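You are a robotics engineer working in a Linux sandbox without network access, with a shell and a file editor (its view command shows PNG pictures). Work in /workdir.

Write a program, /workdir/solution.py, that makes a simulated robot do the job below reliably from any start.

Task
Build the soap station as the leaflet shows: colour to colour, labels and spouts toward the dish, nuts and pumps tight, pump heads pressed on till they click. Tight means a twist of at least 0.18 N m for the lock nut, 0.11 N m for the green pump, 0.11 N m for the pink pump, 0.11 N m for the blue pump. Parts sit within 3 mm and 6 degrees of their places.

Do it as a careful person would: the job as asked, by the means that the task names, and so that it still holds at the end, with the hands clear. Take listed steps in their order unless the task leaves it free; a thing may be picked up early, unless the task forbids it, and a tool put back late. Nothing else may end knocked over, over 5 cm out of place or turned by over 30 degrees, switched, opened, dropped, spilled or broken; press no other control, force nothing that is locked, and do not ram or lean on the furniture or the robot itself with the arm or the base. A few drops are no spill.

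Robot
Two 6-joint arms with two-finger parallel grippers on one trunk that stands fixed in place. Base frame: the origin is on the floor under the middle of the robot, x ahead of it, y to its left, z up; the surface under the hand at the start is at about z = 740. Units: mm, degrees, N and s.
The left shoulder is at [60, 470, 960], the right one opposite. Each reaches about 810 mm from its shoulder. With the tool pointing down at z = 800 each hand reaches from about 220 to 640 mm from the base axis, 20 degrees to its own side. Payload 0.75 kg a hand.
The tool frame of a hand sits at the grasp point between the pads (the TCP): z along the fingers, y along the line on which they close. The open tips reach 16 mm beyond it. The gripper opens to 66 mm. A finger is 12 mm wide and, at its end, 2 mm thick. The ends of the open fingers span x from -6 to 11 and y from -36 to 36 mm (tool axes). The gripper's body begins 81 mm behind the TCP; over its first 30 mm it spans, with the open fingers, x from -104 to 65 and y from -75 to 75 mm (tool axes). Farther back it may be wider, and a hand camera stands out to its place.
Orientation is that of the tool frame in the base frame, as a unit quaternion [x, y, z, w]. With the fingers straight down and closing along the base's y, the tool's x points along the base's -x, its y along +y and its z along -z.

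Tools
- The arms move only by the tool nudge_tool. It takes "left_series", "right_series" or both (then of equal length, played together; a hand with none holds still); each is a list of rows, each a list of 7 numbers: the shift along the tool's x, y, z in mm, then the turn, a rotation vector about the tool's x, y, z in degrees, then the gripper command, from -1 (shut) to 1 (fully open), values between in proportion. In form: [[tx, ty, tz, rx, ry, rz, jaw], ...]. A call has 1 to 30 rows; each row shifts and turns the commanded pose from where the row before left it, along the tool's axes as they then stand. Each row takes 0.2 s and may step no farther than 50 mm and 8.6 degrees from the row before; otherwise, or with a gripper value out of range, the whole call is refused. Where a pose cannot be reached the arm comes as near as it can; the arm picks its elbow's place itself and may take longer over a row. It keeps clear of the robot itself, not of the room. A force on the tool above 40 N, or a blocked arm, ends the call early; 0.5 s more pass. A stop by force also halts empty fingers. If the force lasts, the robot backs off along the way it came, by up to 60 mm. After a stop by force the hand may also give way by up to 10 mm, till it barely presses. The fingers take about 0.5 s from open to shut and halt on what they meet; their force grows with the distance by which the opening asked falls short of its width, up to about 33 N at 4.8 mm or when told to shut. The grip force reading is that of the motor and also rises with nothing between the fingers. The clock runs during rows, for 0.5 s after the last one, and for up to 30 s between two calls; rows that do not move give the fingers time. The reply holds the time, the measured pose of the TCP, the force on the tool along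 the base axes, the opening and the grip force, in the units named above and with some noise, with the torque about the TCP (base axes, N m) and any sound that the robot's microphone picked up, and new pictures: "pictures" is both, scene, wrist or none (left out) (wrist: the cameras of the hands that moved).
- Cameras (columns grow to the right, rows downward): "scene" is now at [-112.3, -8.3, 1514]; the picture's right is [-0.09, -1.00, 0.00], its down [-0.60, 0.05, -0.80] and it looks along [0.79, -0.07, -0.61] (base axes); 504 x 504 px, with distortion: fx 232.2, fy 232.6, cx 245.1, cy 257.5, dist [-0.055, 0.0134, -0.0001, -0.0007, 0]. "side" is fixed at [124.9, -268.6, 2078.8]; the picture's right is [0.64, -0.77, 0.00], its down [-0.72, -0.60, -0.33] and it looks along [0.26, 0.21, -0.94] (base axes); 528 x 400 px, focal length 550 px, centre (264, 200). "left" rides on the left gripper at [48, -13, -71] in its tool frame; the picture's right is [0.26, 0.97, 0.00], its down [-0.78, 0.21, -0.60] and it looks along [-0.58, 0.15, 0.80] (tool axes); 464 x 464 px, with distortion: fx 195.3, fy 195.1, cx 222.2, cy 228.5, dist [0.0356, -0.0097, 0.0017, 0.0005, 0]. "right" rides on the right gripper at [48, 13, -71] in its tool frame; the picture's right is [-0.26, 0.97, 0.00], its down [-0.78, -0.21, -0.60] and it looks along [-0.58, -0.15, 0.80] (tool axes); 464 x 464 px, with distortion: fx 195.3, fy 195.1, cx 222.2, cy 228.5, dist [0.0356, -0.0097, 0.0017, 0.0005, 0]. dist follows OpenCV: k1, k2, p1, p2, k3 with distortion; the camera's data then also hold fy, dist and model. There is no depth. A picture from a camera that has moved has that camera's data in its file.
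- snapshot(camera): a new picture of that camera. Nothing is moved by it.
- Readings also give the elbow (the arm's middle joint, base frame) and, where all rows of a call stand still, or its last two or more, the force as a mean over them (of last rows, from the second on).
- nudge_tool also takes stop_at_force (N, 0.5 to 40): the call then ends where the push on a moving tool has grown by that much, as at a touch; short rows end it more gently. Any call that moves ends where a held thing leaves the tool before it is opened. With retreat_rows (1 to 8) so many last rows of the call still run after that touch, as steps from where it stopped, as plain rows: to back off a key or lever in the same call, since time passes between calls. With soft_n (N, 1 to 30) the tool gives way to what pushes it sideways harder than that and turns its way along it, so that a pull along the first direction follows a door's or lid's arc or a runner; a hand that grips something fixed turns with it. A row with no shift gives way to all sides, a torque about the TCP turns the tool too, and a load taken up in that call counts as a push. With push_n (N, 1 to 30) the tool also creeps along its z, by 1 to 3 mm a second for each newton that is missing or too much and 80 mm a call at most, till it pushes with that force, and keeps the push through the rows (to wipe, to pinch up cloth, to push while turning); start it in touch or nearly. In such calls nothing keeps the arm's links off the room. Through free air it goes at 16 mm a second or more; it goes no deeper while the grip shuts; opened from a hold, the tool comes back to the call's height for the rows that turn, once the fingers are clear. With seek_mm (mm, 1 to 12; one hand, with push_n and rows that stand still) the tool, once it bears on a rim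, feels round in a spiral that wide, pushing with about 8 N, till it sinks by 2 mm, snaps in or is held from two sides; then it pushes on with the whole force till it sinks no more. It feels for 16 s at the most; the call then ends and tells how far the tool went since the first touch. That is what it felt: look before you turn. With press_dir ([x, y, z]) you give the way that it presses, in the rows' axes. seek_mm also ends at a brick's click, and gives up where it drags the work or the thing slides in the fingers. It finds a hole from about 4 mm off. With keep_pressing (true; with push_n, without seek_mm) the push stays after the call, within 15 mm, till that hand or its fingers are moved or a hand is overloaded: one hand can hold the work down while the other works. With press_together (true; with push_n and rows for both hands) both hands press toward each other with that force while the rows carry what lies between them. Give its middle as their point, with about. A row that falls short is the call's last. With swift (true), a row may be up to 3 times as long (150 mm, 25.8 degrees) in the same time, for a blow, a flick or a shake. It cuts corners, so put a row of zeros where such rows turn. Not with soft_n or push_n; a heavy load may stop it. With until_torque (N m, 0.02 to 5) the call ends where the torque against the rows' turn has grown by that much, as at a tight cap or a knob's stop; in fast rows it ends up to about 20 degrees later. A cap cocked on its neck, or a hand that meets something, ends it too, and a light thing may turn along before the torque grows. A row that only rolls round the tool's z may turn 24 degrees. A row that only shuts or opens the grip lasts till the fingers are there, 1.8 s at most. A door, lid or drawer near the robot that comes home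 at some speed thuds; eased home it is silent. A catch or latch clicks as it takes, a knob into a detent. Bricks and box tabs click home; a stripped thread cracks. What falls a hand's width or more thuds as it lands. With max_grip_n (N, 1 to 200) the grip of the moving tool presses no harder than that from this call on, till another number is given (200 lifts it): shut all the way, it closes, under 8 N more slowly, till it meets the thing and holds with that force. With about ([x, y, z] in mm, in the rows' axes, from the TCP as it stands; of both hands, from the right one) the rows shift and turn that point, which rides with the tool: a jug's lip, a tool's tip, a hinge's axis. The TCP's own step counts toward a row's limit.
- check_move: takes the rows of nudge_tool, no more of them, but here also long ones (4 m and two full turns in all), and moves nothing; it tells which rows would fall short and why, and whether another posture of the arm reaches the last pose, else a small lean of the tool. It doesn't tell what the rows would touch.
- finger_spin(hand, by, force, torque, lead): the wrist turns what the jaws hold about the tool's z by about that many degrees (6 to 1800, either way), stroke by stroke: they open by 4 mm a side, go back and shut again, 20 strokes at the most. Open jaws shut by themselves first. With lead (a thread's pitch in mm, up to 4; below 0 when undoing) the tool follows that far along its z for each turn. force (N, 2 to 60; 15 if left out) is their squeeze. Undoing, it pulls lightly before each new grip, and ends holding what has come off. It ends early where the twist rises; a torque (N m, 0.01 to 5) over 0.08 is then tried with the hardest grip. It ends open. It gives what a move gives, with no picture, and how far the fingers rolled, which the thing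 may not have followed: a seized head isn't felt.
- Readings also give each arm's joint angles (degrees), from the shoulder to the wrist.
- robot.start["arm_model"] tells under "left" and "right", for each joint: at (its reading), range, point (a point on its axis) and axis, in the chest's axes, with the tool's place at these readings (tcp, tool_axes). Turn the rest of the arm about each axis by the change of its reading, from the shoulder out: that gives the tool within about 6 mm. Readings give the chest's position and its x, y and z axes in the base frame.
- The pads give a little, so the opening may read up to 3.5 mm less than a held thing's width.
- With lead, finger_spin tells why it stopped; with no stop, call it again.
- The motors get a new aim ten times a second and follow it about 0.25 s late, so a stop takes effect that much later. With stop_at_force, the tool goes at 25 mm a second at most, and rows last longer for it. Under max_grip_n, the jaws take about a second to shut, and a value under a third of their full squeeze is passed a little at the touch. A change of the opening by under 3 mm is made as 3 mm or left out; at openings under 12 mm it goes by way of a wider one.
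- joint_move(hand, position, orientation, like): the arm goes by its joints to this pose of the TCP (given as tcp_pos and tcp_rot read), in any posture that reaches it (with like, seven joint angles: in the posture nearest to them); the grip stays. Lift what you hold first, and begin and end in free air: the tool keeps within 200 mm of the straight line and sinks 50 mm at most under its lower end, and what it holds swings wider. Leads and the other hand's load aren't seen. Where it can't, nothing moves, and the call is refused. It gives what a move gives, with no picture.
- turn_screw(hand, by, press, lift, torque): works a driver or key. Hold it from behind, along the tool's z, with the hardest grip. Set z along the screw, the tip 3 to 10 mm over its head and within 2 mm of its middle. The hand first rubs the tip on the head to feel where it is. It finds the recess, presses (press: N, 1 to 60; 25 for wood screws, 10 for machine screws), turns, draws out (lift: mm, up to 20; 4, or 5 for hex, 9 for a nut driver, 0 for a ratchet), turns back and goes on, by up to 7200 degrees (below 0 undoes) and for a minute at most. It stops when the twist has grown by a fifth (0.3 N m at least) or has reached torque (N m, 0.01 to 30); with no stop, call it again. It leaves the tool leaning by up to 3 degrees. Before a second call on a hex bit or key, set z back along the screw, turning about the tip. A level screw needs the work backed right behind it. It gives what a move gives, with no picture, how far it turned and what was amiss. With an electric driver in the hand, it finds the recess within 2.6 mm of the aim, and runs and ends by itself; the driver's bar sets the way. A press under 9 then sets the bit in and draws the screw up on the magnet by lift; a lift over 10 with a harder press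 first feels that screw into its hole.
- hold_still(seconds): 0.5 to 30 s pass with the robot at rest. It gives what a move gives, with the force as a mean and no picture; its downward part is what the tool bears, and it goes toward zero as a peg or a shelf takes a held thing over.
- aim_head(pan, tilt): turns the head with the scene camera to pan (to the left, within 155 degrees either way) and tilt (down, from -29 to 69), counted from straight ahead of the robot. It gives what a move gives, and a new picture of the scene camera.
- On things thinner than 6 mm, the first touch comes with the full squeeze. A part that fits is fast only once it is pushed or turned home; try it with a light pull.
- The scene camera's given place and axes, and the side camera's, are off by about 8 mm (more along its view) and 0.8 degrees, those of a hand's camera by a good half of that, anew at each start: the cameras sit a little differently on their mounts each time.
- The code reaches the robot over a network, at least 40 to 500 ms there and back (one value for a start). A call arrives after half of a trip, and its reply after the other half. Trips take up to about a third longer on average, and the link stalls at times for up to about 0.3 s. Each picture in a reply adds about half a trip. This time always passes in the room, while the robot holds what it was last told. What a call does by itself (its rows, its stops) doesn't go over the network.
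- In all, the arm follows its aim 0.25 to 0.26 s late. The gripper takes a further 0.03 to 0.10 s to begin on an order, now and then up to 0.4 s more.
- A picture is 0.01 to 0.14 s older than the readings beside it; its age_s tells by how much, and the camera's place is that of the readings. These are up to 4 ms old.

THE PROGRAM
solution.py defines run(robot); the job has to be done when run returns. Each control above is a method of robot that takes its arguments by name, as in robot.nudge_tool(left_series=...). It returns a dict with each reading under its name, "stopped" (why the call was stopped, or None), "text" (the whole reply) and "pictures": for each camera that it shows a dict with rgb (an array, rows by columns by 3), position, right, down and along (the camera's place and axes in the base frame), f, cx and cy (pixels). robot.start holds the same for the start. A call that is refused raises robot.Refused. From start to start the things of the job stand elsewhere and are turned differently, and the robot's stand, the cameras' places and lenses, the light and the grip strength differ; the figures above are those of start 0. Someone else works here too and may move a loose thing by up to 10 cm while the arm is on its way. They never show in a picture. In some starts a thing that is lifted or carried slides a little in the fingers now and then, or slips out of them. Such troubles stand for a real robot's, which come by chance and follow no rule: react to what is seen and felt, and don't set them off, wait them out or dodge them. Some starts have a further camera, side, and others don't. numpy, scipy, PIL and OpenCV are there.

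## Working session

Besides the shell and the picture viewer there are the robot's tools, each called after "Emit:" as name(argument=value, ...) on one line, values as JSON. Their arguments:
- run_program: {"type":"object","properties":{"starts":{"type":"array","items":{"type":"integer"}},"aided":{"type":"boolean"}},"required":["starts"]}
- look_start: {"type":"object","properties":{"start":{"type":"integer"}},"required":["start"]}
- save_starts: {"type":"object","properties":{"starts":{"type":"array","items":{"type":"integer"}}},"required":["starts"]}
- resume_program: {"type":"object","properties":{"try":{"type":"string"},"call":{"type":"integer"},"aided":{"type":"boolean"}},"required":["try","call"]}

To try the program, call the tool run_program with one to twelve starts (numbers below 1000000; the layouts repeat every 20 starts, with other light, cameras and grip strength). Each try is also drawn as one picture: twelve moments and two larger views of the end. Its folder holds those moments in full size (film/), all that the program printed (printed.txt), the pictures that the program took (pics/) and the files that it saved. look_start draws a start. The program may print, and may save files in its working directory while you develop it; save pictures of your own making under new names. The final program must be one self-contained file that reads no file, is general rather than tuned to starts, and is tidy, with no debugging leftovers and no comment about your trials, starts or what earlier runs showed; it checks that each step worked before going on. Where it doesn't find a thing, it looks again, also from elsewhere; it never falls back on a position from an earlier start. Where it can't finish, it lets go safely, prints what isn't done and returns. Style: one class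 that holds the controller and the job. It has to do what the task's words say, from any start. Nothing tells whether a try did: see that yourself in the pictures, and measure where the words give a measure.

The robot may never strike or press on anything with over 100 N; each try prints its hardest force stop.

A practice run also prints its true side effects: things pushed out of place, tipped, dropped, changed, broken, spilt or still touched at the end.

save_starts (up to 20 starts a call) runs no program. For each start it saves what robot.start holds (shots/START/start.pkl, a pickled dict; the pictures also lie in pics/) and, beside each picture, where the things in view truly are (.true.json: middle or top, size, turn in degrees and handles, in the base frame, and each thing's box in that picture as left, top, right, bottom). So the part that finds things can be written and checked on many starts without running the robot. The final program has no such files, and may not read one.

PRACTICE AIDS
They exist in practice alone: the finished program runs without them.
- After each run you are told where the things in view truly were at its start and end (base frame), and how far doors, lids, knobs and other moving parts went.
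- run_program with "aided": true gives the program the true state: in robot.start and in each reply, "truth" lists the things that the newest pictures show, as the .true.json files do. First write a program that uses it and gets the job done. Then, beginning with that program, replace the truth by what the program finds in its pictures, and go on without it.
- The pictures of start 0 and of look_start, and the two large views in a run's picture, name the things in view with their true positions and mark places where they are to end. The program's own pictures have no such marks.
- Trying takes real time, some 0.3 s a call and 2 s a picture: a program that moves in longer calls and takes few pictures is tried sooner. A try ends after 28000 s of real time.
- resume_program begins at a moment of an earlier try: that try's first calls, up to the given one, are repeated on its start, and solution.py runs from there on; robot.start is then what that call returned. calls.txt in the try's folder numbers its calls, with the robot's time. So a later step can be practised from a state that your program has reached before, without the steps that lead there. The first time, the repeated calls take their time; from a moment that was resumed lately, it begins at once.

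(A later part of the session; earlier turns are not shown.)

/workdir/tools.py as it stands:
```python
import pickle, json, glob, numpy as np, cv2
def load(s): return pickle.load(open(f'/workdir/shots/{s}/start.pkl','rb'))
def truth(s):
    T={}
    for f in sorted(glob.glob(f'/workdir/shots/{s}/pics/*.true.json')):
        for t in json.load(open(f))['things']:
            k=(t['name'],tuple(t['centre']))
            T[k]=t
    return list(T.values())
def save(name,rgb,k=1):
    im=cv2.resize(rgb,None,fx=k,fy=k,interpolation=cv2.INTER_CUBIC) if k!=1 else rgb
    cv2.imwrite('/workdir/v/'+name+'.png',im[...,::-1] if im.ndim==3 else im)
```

View /workdir/v/a.png

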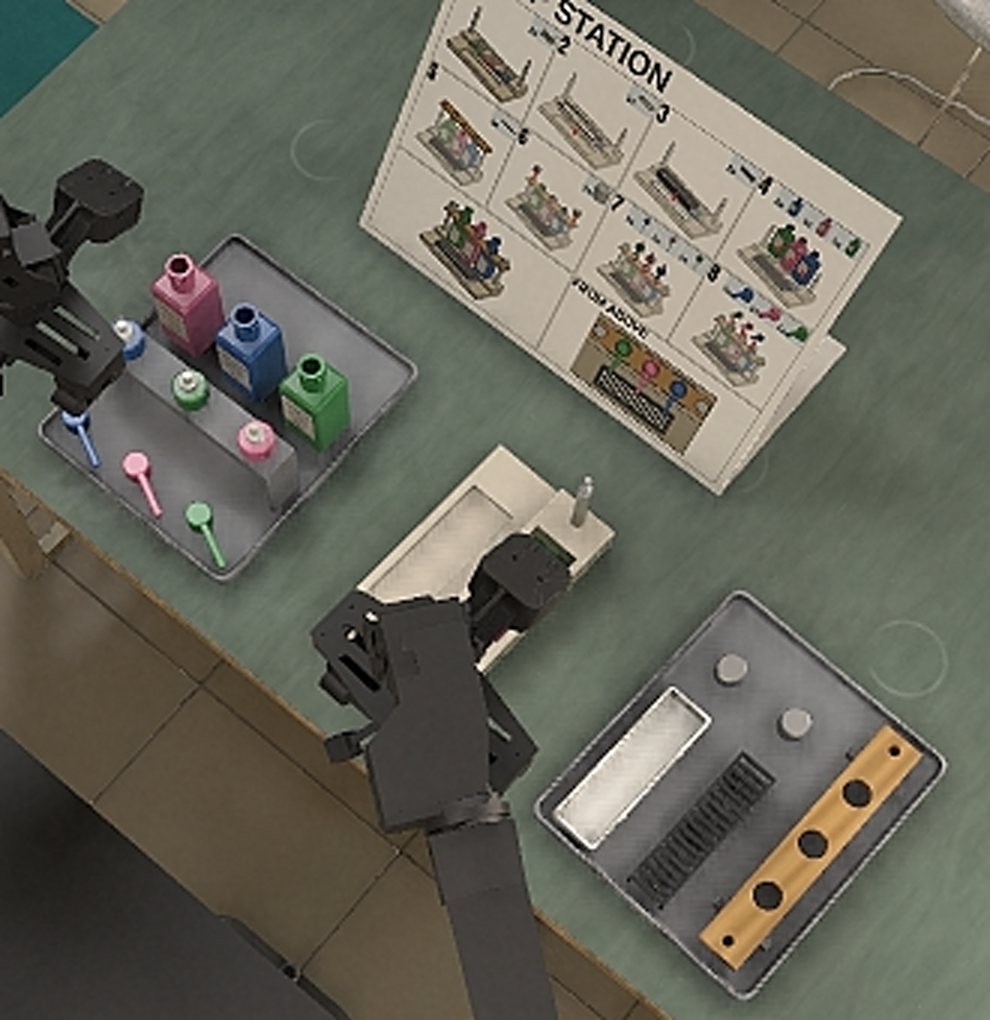

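View /workdir/v/b.png

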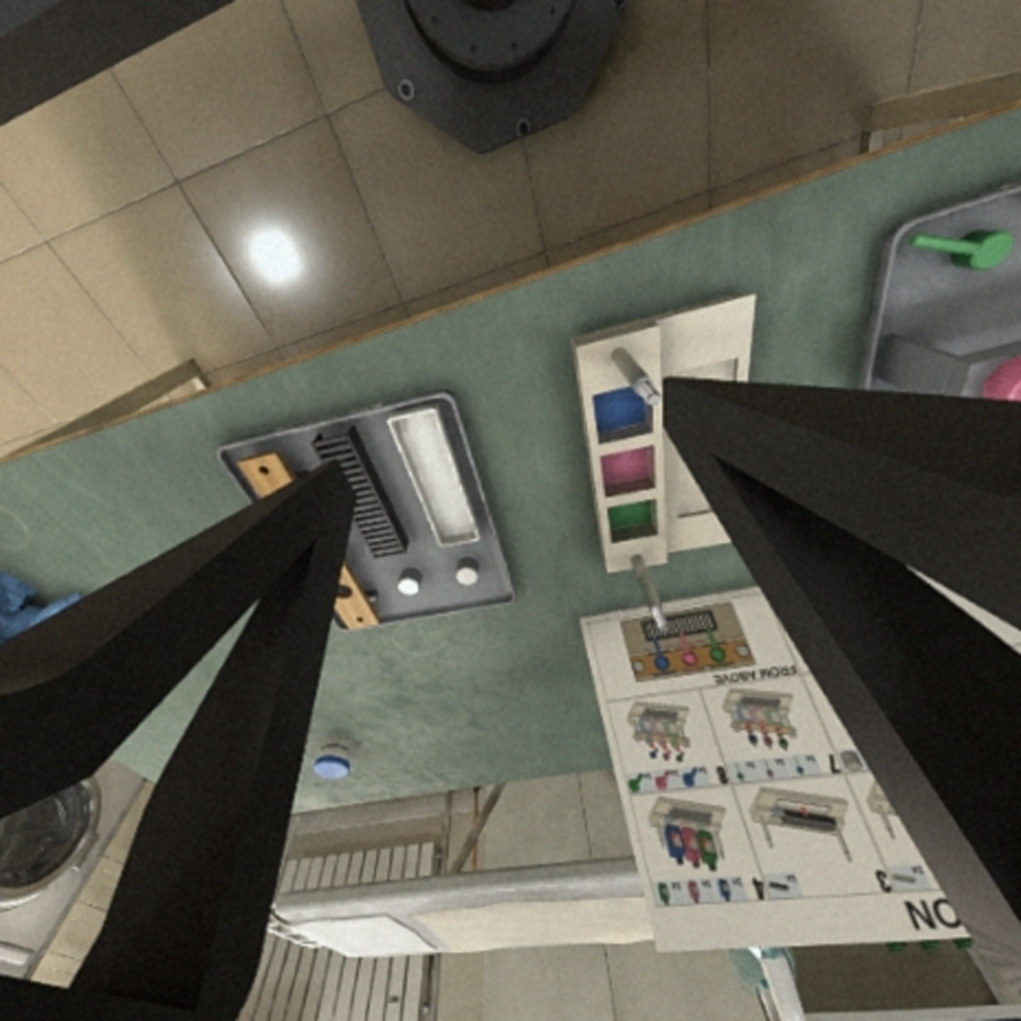

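View /workdir/v/d.png

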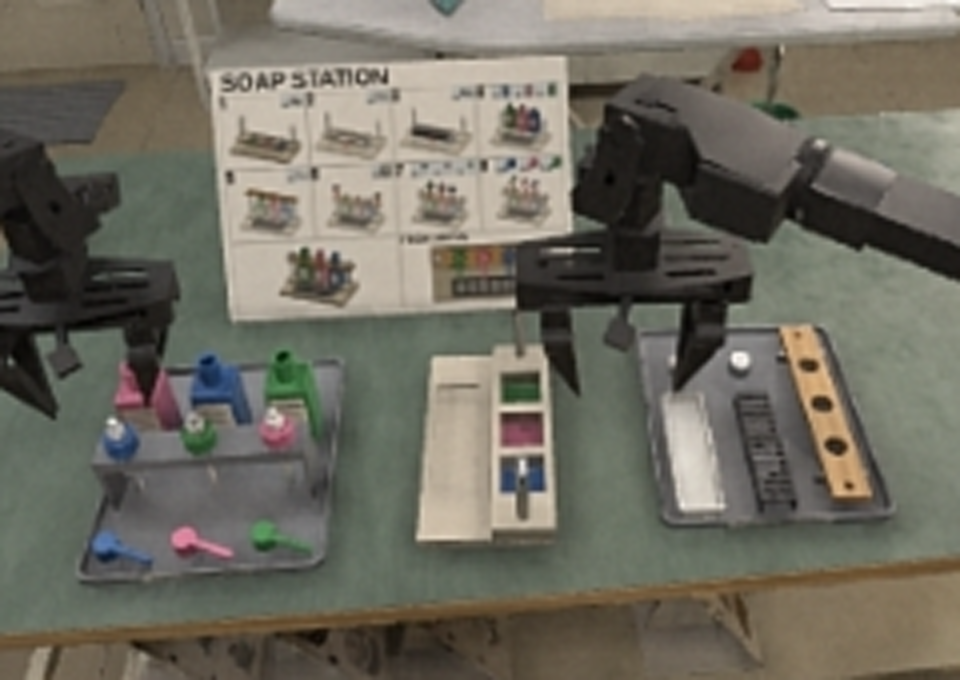

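```bash
cd /workdir; python3 -c "
from tools import *
for s in range(20):
    print(s)
    T=truth(s)
    tr=[t for t in T if 'tray' in t['name']][0]
    for t in T:
        print('    %-22s'%t['name'],t['centre'],t['yaw'],t['tilt'],t['foot_top_z'])
" > v/all.txt; sed -n '86,400p' v/all.txt | grep -v head
```

```text
5
    soap station stand     [433.0, 87.0, 800.0] 142.0 0 [740.0, 859.0]
    drip dish              [361.0, -102.0, 752.0] 1.0 0 [744.0, 760.0]
    drip grid              [363.0, -177.0, 754.0] 1.0 0 [744.0, 765.0]
    lock bar               [414.0, -248.0, 760.0] 1.0 0 [756.0, 764.0]
    green pump bottle      [462.0, 301.0, 800.0] -90.0 0 [744.0, 856.0]
    pink pump bottle       [462.0, 449.0, 800.0] -90.0 0 [744.0, 856.0]
    blue pump bottle       [499.0, 367.0, 800.0] 134.0 0 [744.0, 856.0]
    lock nut               [501.0, -97.0, 753.0] 31.0 0 [744.0, 763.0]
    lock nut               [461.0, -169.0, 753.0] -179.0 0 [744.0, 763.0]
    green pump             [390.0, 375.0, 802.0] -90.0 0 [748.0, 856.0]
    pink pump              [390.0, 301.0, 802.0] -90.0 0 [748.0, 856.0]
    blue pump              [390.0, 449.0, 802.0] -90.0 0 [748.0, 856.0]
    pump bottle tray       [426.0, 375.0, 779.0] -90.0 0 [740.0, 818.0]
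6
    soap station stand     [475.0, 128.0, 800.0] 87.0 0 [740.0, 859.0]
    drip dish              [426.0, -50.0, 752.0] 0.0 0 [744.0, 760.0]
    drip grid              [426.0, -125.0, 754.0] 0.0 0 [744.0, 765.0]
    lock bar               [476.0, -197.0, 760.0] 0.0 0 [756.0, 764.0]
    green pump bottle      [512.0, 351.0, 800.0] -90.0 0 [744.0, 856.0]
    pink pump bottle       [512.0, 499.0, 800.0] -90.0 0 [744.0, 856.0]
    blue pump bottle       [512.0, 425.0, 800.0] -90.0 0 [744.0, 856.0]
    lock nut               [546.0, -55.0, 753.0] -90.0 0 [744.0, 763.0]
    lock nut               [527.0, -105.0, 753.0] -172.0 0 [744.0, 763.0]
    green pump             [440.0, 425.0, 802.0] -90.0 0 [748.0, 856.0]
    pink pump              [440.0, 351.0, 802.0] -90.0 0 [748.0, 856.0]
    blue pump              [569.0, 498.0, 759.0] 85.0 90 [744.0, 774.0]
    soap stand tray        [476.0, -125.0, 748.0] -90.0 0 [740.0, 756.0]
7
    soap station stand     [460.0, 83.0, 800.0] 173.0 0 [740.0, 859.0]
    drip dish              [372.0, -99.0, 752.0] 1.0 0 [744.0, 760.0]
    drip grid              [373.0, -174.0, 754.0] 1.0 0 [744.0, 765.0]
    lock bar               [424.0, -246.0, 760.0] 1.0 0 [756.0, 764.0]
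    green pump bottle      [462.0, 301.0, 800.0] -90.0 0 [744.0, 856.0]
    pink pump bottle       [462.0, 449.0, 800.0] -90.0 0 [744.0, 856.0]
    blue pump bottle       [489.0, 375.0, 800.0] 150.0 0 [744.0, 856.0]
    lock nut               [492.0, -103.0, 753.0] -89.0 0 [744.0, 763.0]
    lock nut               [493.0, -171.0, 753.0] -89.0 0 [744.0, 763.0]
    green pump             [390.0, 375.0, 802.0] -90.0 0 [748.0, 856.0]
    pink pump              [390.0, 301.0, 802.0] -90.0 0 [748.0, 856.0]
    blue pump              [390.0, 449.0, 802.0] -90.0 0 [748.0, 856.0]
    pump bottle tray       [426.0, 375.0, 779.0] -90.0 0 [740.0, 818.0]
8
    soap station stand     [602.0, 104.0, 800.0] 124.0 0 [740.0, 859.0]
    drip dish              [526.0, -100.0, 752.0] 0.0 0 [744.0, 760.0]
    drip grid              [526.0, -175.0, 754.0] 0.0 0 [744.0, 765.0]
    lock bar               [576.0, -247.0, 760.0] 0.0 0 [756.0, 764.0]
    green pump bottle      [612.0, 301.0, 800.0] -90.0 0 [744.0, 856.0]
    pink pump bottle       [612.0, 449.0, 800.0] -90.0 0 [744.0, 856.0]
    blue pump bottle       [628.0, 367.0, 800.0] -157.0 0 [744.0, 856.0]
    lock nut               [668.0, -108.0, 753.0] -26.0 0 [744.0, 763.0]
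    lock nut               [655.0, -189.0, 753.0] -76.0 0 [744.0, 763.0]
    green pump             [540.0, 375.0, 802.0] -90.0 0 [748.0, 856.0]
    pink pump              [540.0, 301.0, 802.0] -90.0 0 [748.0, 856.0]
    blue pump              [540.0, 449.0, 802.0] -90.0 0 [748.0, 856.0]
    soap stand tray        [576.0, -175.0, 748.0] -90.0 0 [740.0, 756.0]
9
    soap station stand     [441.0, 12.0, 800.0] 101.0 0 [740.0, 859.0]
    drip dish              [376.0, -200.0, 752.0] 0.0 0 [744.0, 760.0]
    drip grid              [376.0, -275.0, 754.0] 0.0 0 [744.0, 765.0]
    lock bar               [426.0, -347.0, 760.0] 0.0 0 [756.0, 764.0]
    green pump bottle      [462.0, 201.0, 800.0] -90.0 0 [744.0, 856.0]
    pink pump bottle       [462.0, 349.0, 800.0] -90.0 0 [744.0, 856.0]
    blue pump bottle       [462.0, 275.0, 800.0] -90.0 0 [744.0, 856.0]
    lock nut               [496.0, -205.0, 753.0] -90.0 0 [744.0, 763.0]
    lock nut               [496.0, -273.0, 753.0] -90.0 0 [744.0, 763.0]
    green pump             [390.0, 275.0, 802.0] -90.0 0 [748.0, 856.0]
    pink pump              [390.0, 201.0, 802.0] -90.0 0 [748.0, 856.0]
    blue pump              [390.0, 349.0, 802.0] -90.0 0 [748.0, 856.0]
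    pump bottle tray       [426.0, 275.0, 779.0] -90.0 0 [740.0, 818.0]
10
    soap station stand     [353.0, 145.0, 800.0] -99.0 0 [740.0, 859.0]
    drip dish              [326.0, -50.0, 752.0] 0.0 0 [744.0, 760.0]
    drip grid              [326.0, -125.0, 754.0] 0.0 0 [744.0, 765.0]
    lock bar               [376.0, -197.0, 760.0] 0.0 0 [756.0, 764.0]
    green pump bottle      [412.0, 351.0, 800.0] -90.0 0 [744.0, 856.0]
    pink pump bottle       [425.0, 509.0, 800.0] 85.0 0 [744.0, 856.0]
    blue pump bottle       [412.0, 425.0, 800.0] -90.0 0 [744.0, 856.0]
    lock nut               [446.0, -55.0, 753.0] -90.0 0 [744.0, 763.0]
    lock nut               [446.0, -123.0, 753.0] -90.0 0 [744.0, 763.0]
    green pump             [340.0, 425.0, 802.0] -90.0 0 [748.0, 856.0]
    pink pump              [340.0, 351.0, 802.0] -90.0 0 [748.0, 856.0]
    blue pump              [340.0, 499.0, 802.0] -90.0 0 [748.0, 856.0]
    pump bottle tray       [376.0, 425.0, 779.0] -90.0 0 [740.0, 818.0]
11
    soap station stand     [572.0, 84.0, 800.0] -89.0 0 [740.0, 859.0]
    drip dish              [526.0, -100.0, 752.0] 0.0 0 [744.0, 760.0]
    drip grid              [539.0, -171.0, 754.0] -4.0 0 [744.0, 765.0]
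    lock bar               [576.0, -247.0, 760.0] 0.0 0 [756.0, 764.0]
    green pump bottle      [612.0, 301.0, 800.0] -90.0 0 [744.0, 856.0]
    pink pump bottle       [612.0, 449.0, 800.0] -90.0 0 [744.0, 856.0]
    blue pump bottle       [639.0, 372.0, 800.0] 116.0 0 [744.0, 856.0]
    lock nut               [646.0, -105.0, 753.0] -90.0 0 [744.0, 763.0]
    lock nut               [646.0, -173.0, 753.0] -90.0 0 [744.0, 763.0]
    green pump             [566.0, 357.0, 759.0] -124.0 90 [744.0, 774.0]
    pink pump              [540.0, 301.0, 802.0] -90.0 0 [748.0, 856.0]
    blue pump              [540.0, 449.0, 802.0] -90.0 0 [748.0, 856.0]
    pump bottle tray       [576.0, 375.0, 779.0] -90.0 0 [740.0, 818.0]
12
    soap station stand     [470.0, 78.0, 800.0] -92.0 0 [740.0, 859.0]
    drip dish              [426.0, -100.0, 752.0] 0.0 0 [744.0, 760.0]
    drip grid              [426.0, -175.0, 754.0] 0.0 0 [744.0, 765.0]
    lock bar               [476.0, -247.0, 760.0] 0.0 0 [756.0, 764.0]
    green pump bottle      [512.0, 301.0, 800.0] -90.0 0 [744.0, 856.0]
    pink pump bottle       [512.0, 449.0, 800.0] -90.0 0 [744.0, 856.0]
    blue pump bottle       [512.0, 375.0, 800.0] -90.0 0 [744.0, 856.0]
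    lock nut               [546.0, -105.0, 753.0] -90.0 0 [744.0, 763.0]
    lock nut               [546.0, -173.0, 753.0] -90.0 0 [744.0, 763.0]
    green pump             [440.0, 375.0, 802.0] -90.0 0 [748.0, 856.0]
    pink pump              [440.0, 301.0, 802.0] -90.0 0 [748.0, 856.0]
    blue pump              [440.0, 449.0, 802.0] -90.0 0 [748.0, 856.0]
    pump bottle tray       [476.0, 375.0, 779.0] -90.0 0 [740.0, 818.0]
13
    soap station stand     [452.0, -51.0, 800.0] 104.0 0 [740.0, 859.0]
    drip dish              [376.0, -250.0, 752.0] 0.0 0 [744.0, 760.0]
    drip grid              [376.0, -325.0, 754.0] 0.0 0 [744.0, 765.0]
    lock bar               [426.0, -397.0, 760.0] 0.0 0 [756.0, 764.0]
    green pump bottle      [462.0, 151.0, 800.0] -90.0 0 [744.0, 856.0]
    pink pump bottle       [502.0, 298.0, 800.0] 58.0 0 [744.0, 856.0]
    blue pump bottle       [504.0, 225.0, 800.0] -93.0 0 [744.0, 856.0]
    lock nut               [496.0, -255.0, 753.0] -90.0 0 [744.0, 763.0]
    lock nut               [485.0, -312.0, 753.0] -56.0 0 [744.0, 763.0]
    green pump             [390.0, 225.0, 802.0] -90.0 0 [748.0, 856.0]
    pink pump              [390.0, 151.0, 802.0] -90.0 0 [748.0, 856.0]
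    blue pump              [390.0, 299.0, 802.0] -90.0 0 [748.0, 856.0]
    pump bottle tray       [426.0, 225.0, 779.0] -90.0 0 [740.0, 818.0]
14
    soap station stand     [427.0, -15.0, 800.0] 13.0 0 [740.0, 859.0]
    drip dish              [376.0, -200.0, 752.0] 0.0 0 [744.0, 760.0]
    drip grid              [376.0, -275.0, 754.0] 0.0 0 [744.0, 765.0]
    lock bar               [426.0, -347.0, 760.0] 0.0 0 [756.0, 764.0]
    green pump bottle      [462.0, 201.0, 800.0] -90.0 0 [744.0, 856.0]
    pink pump bottle       [462.0, 349.0, 800.0] -90.0 0 [744.0, 856.0]
    blue pump bottle       [462.0, 275.0, 800.0] -90.0 0 [744.0, 856.0]
    lock nut               [517.0, -211.0, 753.0] 86.0 0 [744.0, 763.0]
    lock nut               [495.0, -259.0, 753.0] 79.0 0 [744.0, 763.0]
    green pump             [390.0, 275.0, 802.0] -90.0 0 [748.0, 856.0]
    pink pump              [390.0, 201.0, 802.0] -90.0 0 [748.0, 856.0]
    blue pump              [390.0, 349.0, 802.0] -90.0 0 [748.0, 856.0]
    pump bottle tray       [426.0, 275.0, 779.0] -90.0 0 [740.0, 818.0]
15
    soap station stand     [523.0, 45.0, 800.0] 20.0 0 [740.0, 859.0]
    drip dish              [484.0, -154.0, 752.0] -7.0 0 [744.0, 760.0]
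    drip grid              [475.0, -228.0, 754.0] -7.0 0 [744.0, 765.0]
    lock bar               [516.0, -306.0, 760.0] -7.0 0 [756.0, 764.0]
    green pump bottle      [562.0, 251.0, 800.0] -90.0 0 [744.0, 856.0]
    pink pump bottle       [576.0, 402.0, 800.0] -116.0 0 [744.0, 856.0]
    blue pump bottle       [562.0, 325.0, 800.0] -90.0 0 [744.0, 856.0]
    lock nut               [612.0, -181.0, 753.0] -180.0 0 [744.0, 763.0]
    lock nut               [585.0, -226.0, 753.0] 96.0 0 [744.0, 763.0]
    green pump             [490.0, 325.0, 802.0] -90.0 0 [748.0, 856.0]
    pink pump              [490.0, 251.0, 802.0] -90.0 0 [748.0, 856.0]
    blue pump              [490.0, 399.0, 802.0] -90.0 0 [748.0, 856.0]
    pump bottle tray       [526.0, 325.0, 779.0] -90.0 0 [740.0, 818.0]
16
    soap station stand     [425.0, 106.0, 800.0] -17.0 0 [740.0, 859.0]
    drip dish              [376.0, -50.0, 752.0] 0.0 0 [744.0, 760.0]
    drip grid              [376.0, -125.0, 754.0] 0.0 0 [744.0, 765.0]
    lock bar               [426.0, -197.0, 760.0] 0.0 0 [756.0, 764.0]
    green pump bottle      [462.0, 351.0, 800.0] -90.0 0 [744.0, 856.0]
    pink pump bottle       [480.0, 504.0, 800.0] 129.0 0 [744.0, 856.0]
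    blue pump bottle       [443.0, 417.0, 800.0] 176.0 0 [744.0, 856.0]
    lock nut               [500.0, -40.0, 753.0] -154.0 0 [744.0, 763.0]
    lock nut               [483.0, -142.0, 753.0] -36.0 0 [744.0, 763.0]
    green pump             [390.0, 425.0, 802.0] -90.0 0 [748.0, 856.0]
    pink pump              [390.0, 351.0, 802.0] -90.0 0 [748.0, 856.0]
    blue pump              [501.0, 429.0, 759.0] 70.0 90 [744.0, 774.0]
    soap stand tray        [426.0, -125.0, 748.0] -90.0 0 [740.0, 756.0]
17
    soap station stand     [561.0, 53.0, 800.0] 73.0 0 [740.0, 859.0]
    drip dish              [476.0, -150.0, 752.0] 0.0 0 [744.0, 760.0]
    drip grid              [476.0, -225.0, 754.0] 0.0 0 [744.0, 765.0]
    lock bar               [526.0, -297.0, 760.0] 0.0 0 [756.0, 764.0]
    green pump bottle      [562.0, 251.0, 800.0] -90.0 0 [744.0, 856.0]
    pink pump bottle       [562.0, 399.0, 800.0] -90.0 0 [744.0, 856.0]
    blue pump bottle       [562.0, 325.0, 800.0] -90.0 0 [744.0, 856.0]
    lock nut               [579.0, -129.0, 753.0] -13.0 0 [744.0, 763.0]
    lock nut               [596.0, -223.0, 753.0] -90.0 0 [744.0, 763.0]
    green pump             [490.0, 325.0, 802.0] -90.0 0 [748.0, 856.0]
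    pink pump              [490.0, 251.0, 802.0] -90.0 0 [748.0, 856.0]
    blue pump              [490.0, 399.0, 802.0] -90.0 0 [748.0, 856.0]
    pump bottle tray       [526.0, 325.0, 779.0] -90.0 0 [740.0, 818.0]
18
    soap station stand     [494.0, 58.0, 800.0] 12.0 0 [740.0, 859.0]
    drip dish              [426.0, -150.0, 752.0] 0.0 0 [744.0, 760.0]
    drip grid              [426.0, -225.0, 754.0] 0.0 0 [744.0, 765.0]
    lock bar               [476.0, -297.0, 760.0] 0.0 0 [756.0, 764.0]
    green pump bottle      [512.0, 251.0, 800.0] -90.0 0 [744.0, 856.0]
    pink pump bottle       [512.0, 399.0, 800.0] -90.0 0 [744.0, 856.0]
    blue pump bottle       [512.0, 325.0, 800.0] -90.0 0 [744.0, 856.0]
    lock nut               [564.0, -176.0, 753.0] -87.0 0 [744.0, 763.0]
    lock nut               [524.0, -228.0, 753.0] 5.0 0 [744.0, 763.0]
    green pump             [440.0, 325.0, 802.0] -90.0 0 [748.0, 856.0]
    pink pump              [440.0, 251.0, 802.0] -90.0 0 [748.0, 856.0]
    blue pump              [440.0, 399.0, 802.0] -90.0 0 [748.0, 856.0]
    pump bottle tray       [476.0, 325.0, 779.0] -90.0 0 [740.0, 818.0]
19
    soap station stand     [445.0, 39.0, 800.0] -172.0 0 [740.0, 859.0]
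    drip dish              [389.0, -153.0, 752.0] -7.0 0 [744.0, 760.0]
    drip grid              [380.0, -227.0, 754.0] -7.0 0 [744.0, 765.0]
    lock bar               [420.0, -305.0, 760.0] -7.0 0 [756.0, 764.0]
    green pump bottle      [462.0, 251.0, 800.0] -90.0 0 [744.0, 856.0]
    pink pump bottle       [462.0, 399.0, 800.0] -90.0 0 [744.0, 856.0]
    blue pump bottle       [479.0, 317.0, 800.0] 171.0 0 [744.0, 856.0]
    lock nut               [508.0, -173.0, 753.0] -97.0 0 [744.0, 763.0]
    lock nut               [485.0, -245.0, 753.0] -71.0 0 [744.0, 763.0]
    green pump             [412.0, 323.0, 759.0] 132.0 90 [744.0, 774.0]
    pink pump              [390.0, 251.0, 802.0] -90.0 0 [748.0, 856.0]
    blue pump              [390.0, 399.0, 802.0] -90.0 0 [748.0, 856.0]
    pump bottle tray       [426.0, 325.0, 779.0] -90.0 0 [740.0, 818.0]
```

```bash
cd /workdir; python3 -c "
from tools import *
ims=[]
for s in range(20):
    d=load(s); im=d['pictures']['side']['rgb'].copy(); cv2.putText(im,str(s),(5,25),0,1,(255,255,0),2); ims.append(im); print(im.shape,d['pictures']['side']['position'])
for k in range(0,20,6):
    l=ims[k:k+6]
    while len(l)<6: l.append(l[0]*0)
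    save('side%d'%k,np.vstack([np.hstack(l[:3]),np.hstack(l[3:])]),1.25)
"
```

```text
(400, 528, 3) [ 124.9 -268.6 2078.8]
(400, 528, 3) [ 291.    -7.8 1830.2]
(400, 528, 3) [ 227.5 -140.  1746. ]
(400, 528, 3) [ 633.4   85.6 1807.8]
(400, 528, 3) [ 110.5   66.8 1746. ]
(400, 528, 3) [ 214.    11.7 1773.8]
(400, 528, 3) [ 560.5  169.8 1809. ]
(400, 528, 3) [ 501.7 -181.5 1753.1]
(400, 528, 3) [ 119.3  127.4 1881.8]
(400, 528, 3) [ 494.1  -73.3 1812.2]
(400, 528, 3) [ 544.3   59.3 2133.4]
(400, 528, 3) [ 312.6  -22.2 1766.4]
(400, 528, 3) [ 266.6 -148.  1749. ]
(400, 528, 3) [  37.8 -334.7 2073.9]
(400, 528, 3) [ 674.2  109.4 2118.8]
(400, 528, 3) [ 308.3   31.9 1790. ]
(400, 528, 3) [ 199.7   87.6 1784.5]
(400, 528, 3) [ 712.7   58.9 1778.4]
(400, 528, 3) [ 222.4  -81.8 1786.4]
(400, 528, 3) [   5.4 -130.4 2082.4]
```

View /workdir/v/side0.png

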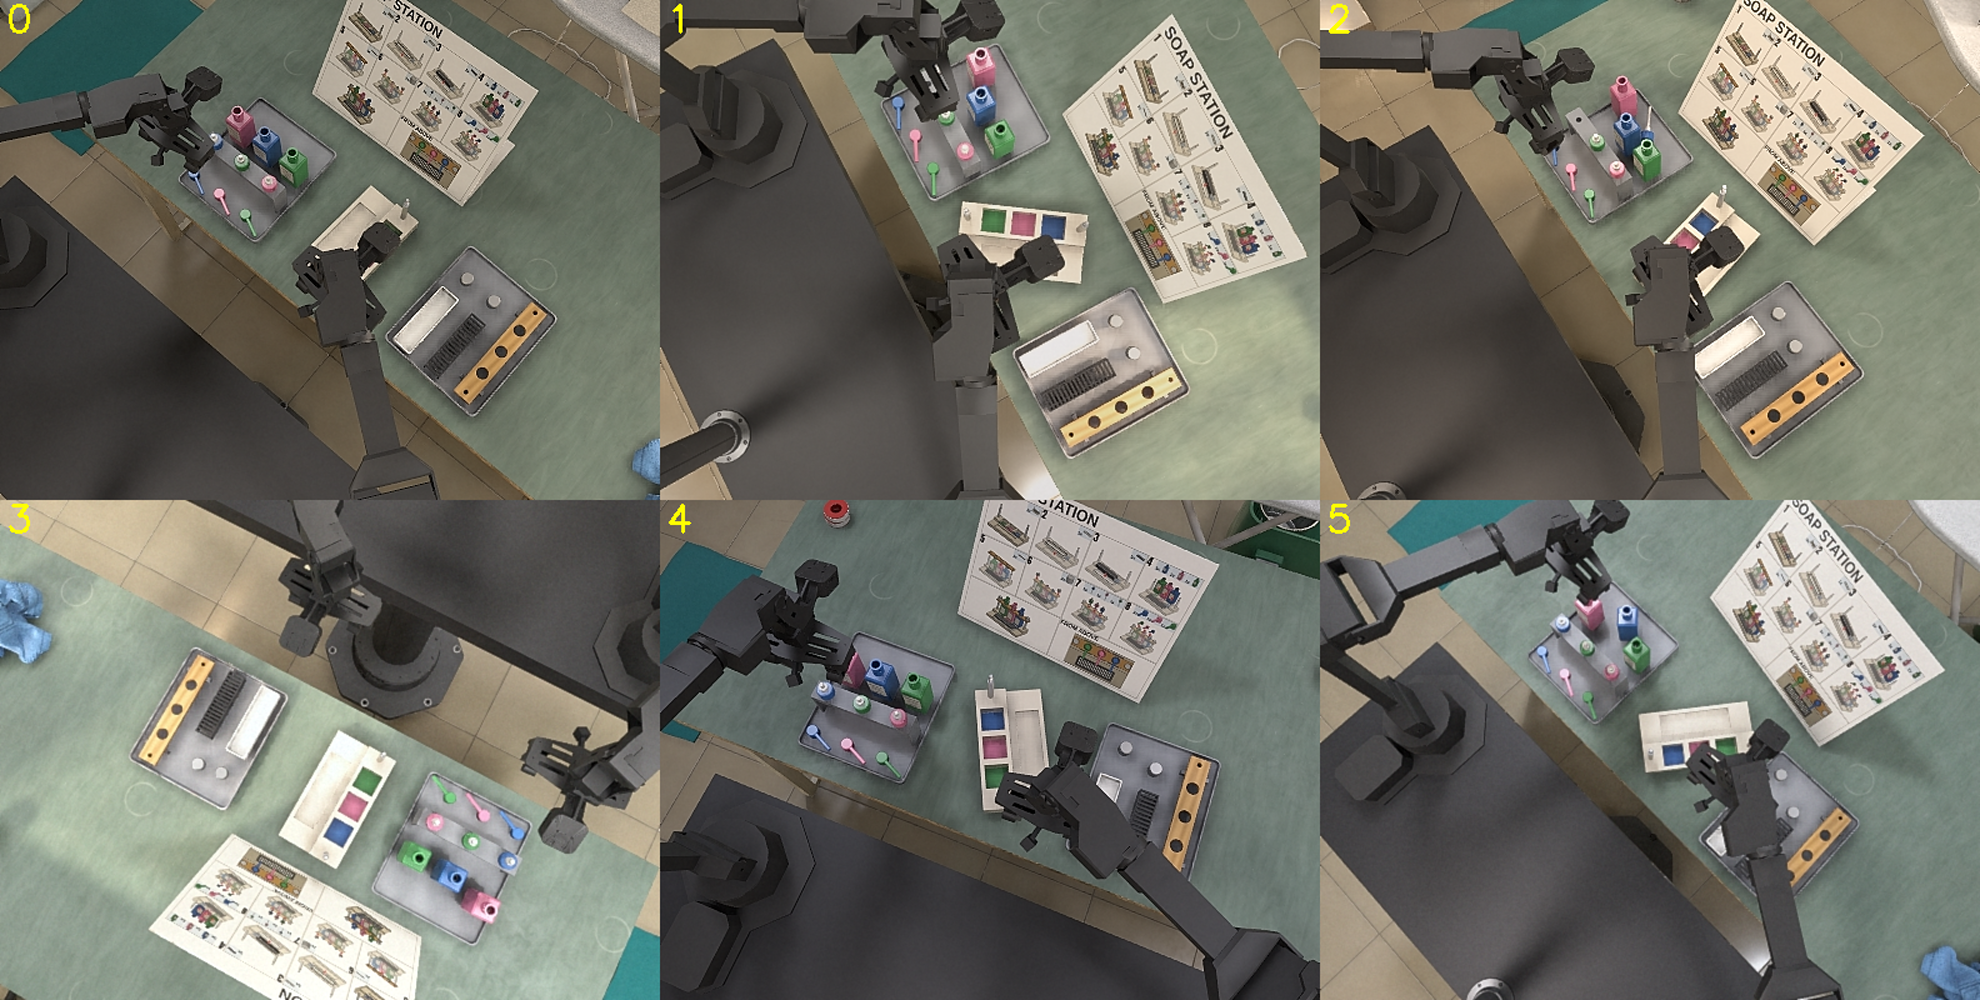

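View /workdir/v/side6.png

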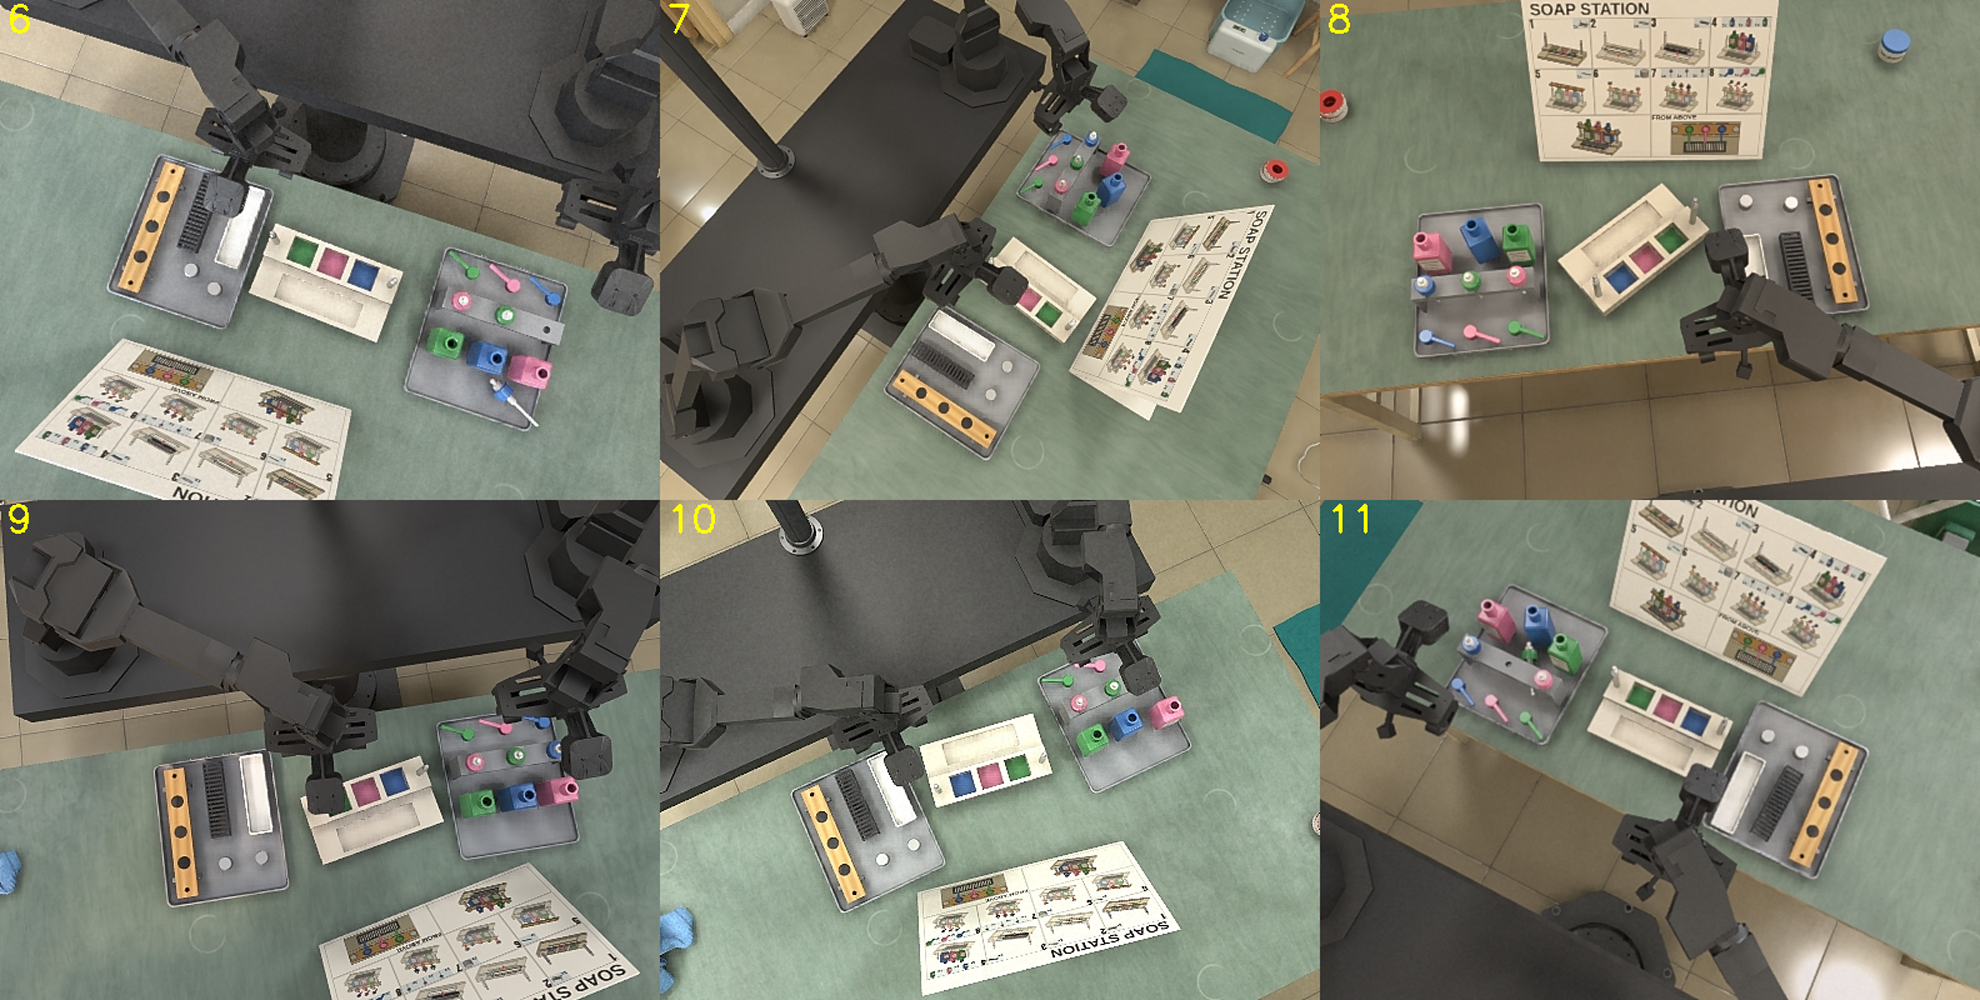

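View /workdir/v/side12.png

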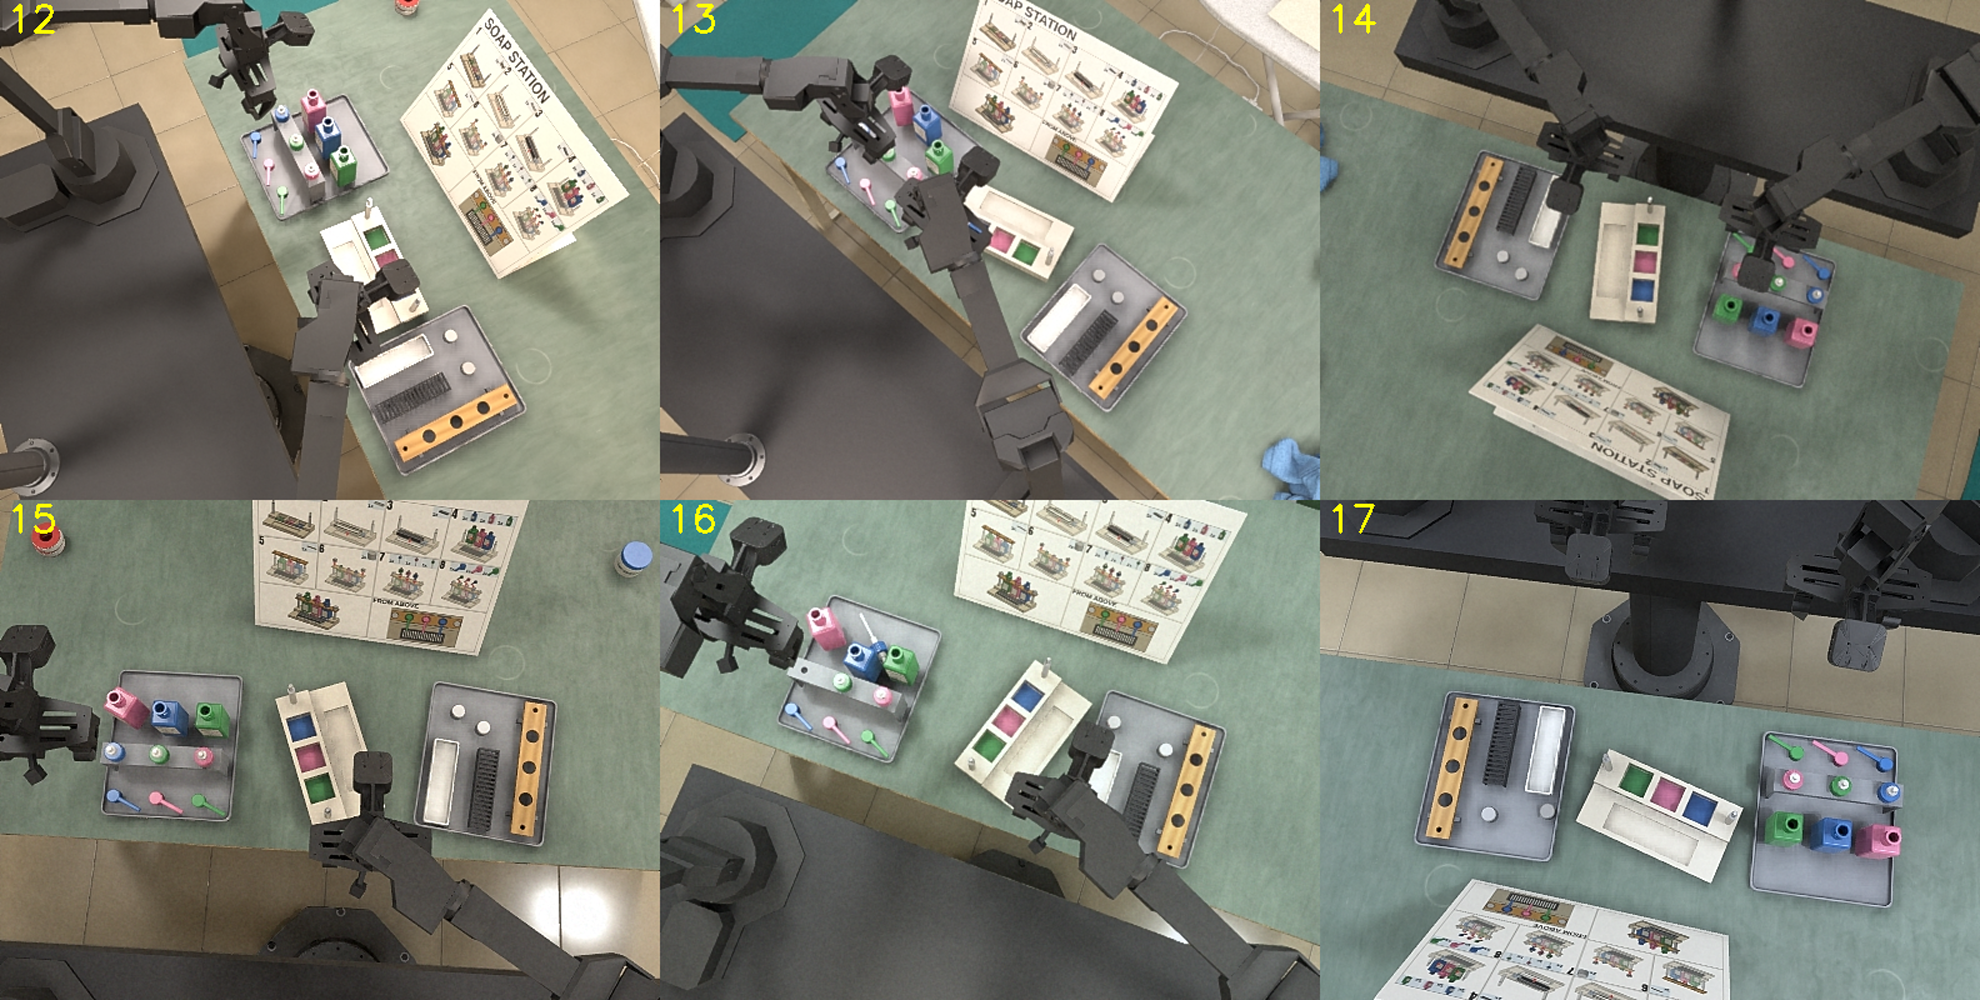

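Emit:
look_start(start=19)

```text
time_s: 0.0
left_tcp_pos: [414.1, 333.8, 1050.2]
left_tcp_rot: [0.0, 1.0, 0.004, -0.009]
left_force: [-0.2, 0.2, -0.4]
left_ft_torque: [-0.01, 0.03, 0.0]
left_grip_width: 66.0
left_grip_force: 0.2
left_joint angles: [21.0, 4.5, 0.0, 86.3, 0.0, 90.3, 21.0]
left_elbow: [137.8, 440.0, 1254.0]
right_tcp_pos: [344.5, -70.1, 988.2]
right_tcp_rot: [-0.004, 1.0, -0.009, -0.007]
right_force: [0.3, 0.0, -1.0]
right_ft_torque: [0.01, -0.06, -0.03]
right_grip_width: 66.0
right_grip_force: 0.0
right_joint angles: [54.5, 28.4, 0.0, 63.0, 0.1, 89.9, 54.0]
right_elbow: [173.2, -311.1, 1194.8]
chest position: [-0.1, -0.0, 960.0]
chest axes: [[1.0, 0.0, 0.0], [0.0, 1.0, 0.0], [0.0, 0.0, 1.0]]
head pan, tilt: [8.0, 61.9]
pictures: runs/002_start19/pics/000_scene.png, runs/002_start19/pics/000_right.png, runs/002_start19/pics/000_left.png, runs/002_start19/pics/000_side.png
```

View /workdir/runs/002_start19/pics/000_side.png

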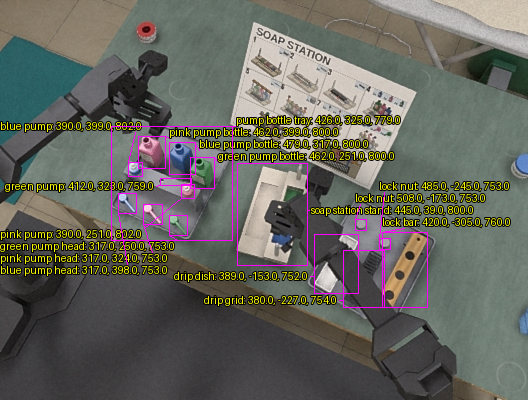

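```bash
cd /workdir; ls -R runs | head -30; python3 -c "
from tools import *
ims=[]
for s in (1,2,6,11,16,19):
    d=load(s); im=d['pictures']['left']['rgb'].copy(); cv2.putText(im,str(s),(5,25),0,1,(255,255,0),2); ims.append(im)
l=ims
save('a',np.vstack([np.hstack(l[:3]),np.hstack(l[3:])]),1.4)
"
```

```text
runs:
002_start19

runs/002_start19:
pics

runs/002_start19/pics:
000_left.json
000_left.png
000_right.json
000_right.png
000_scene.json
000_scene.png
000_side.json
000_side.png
```

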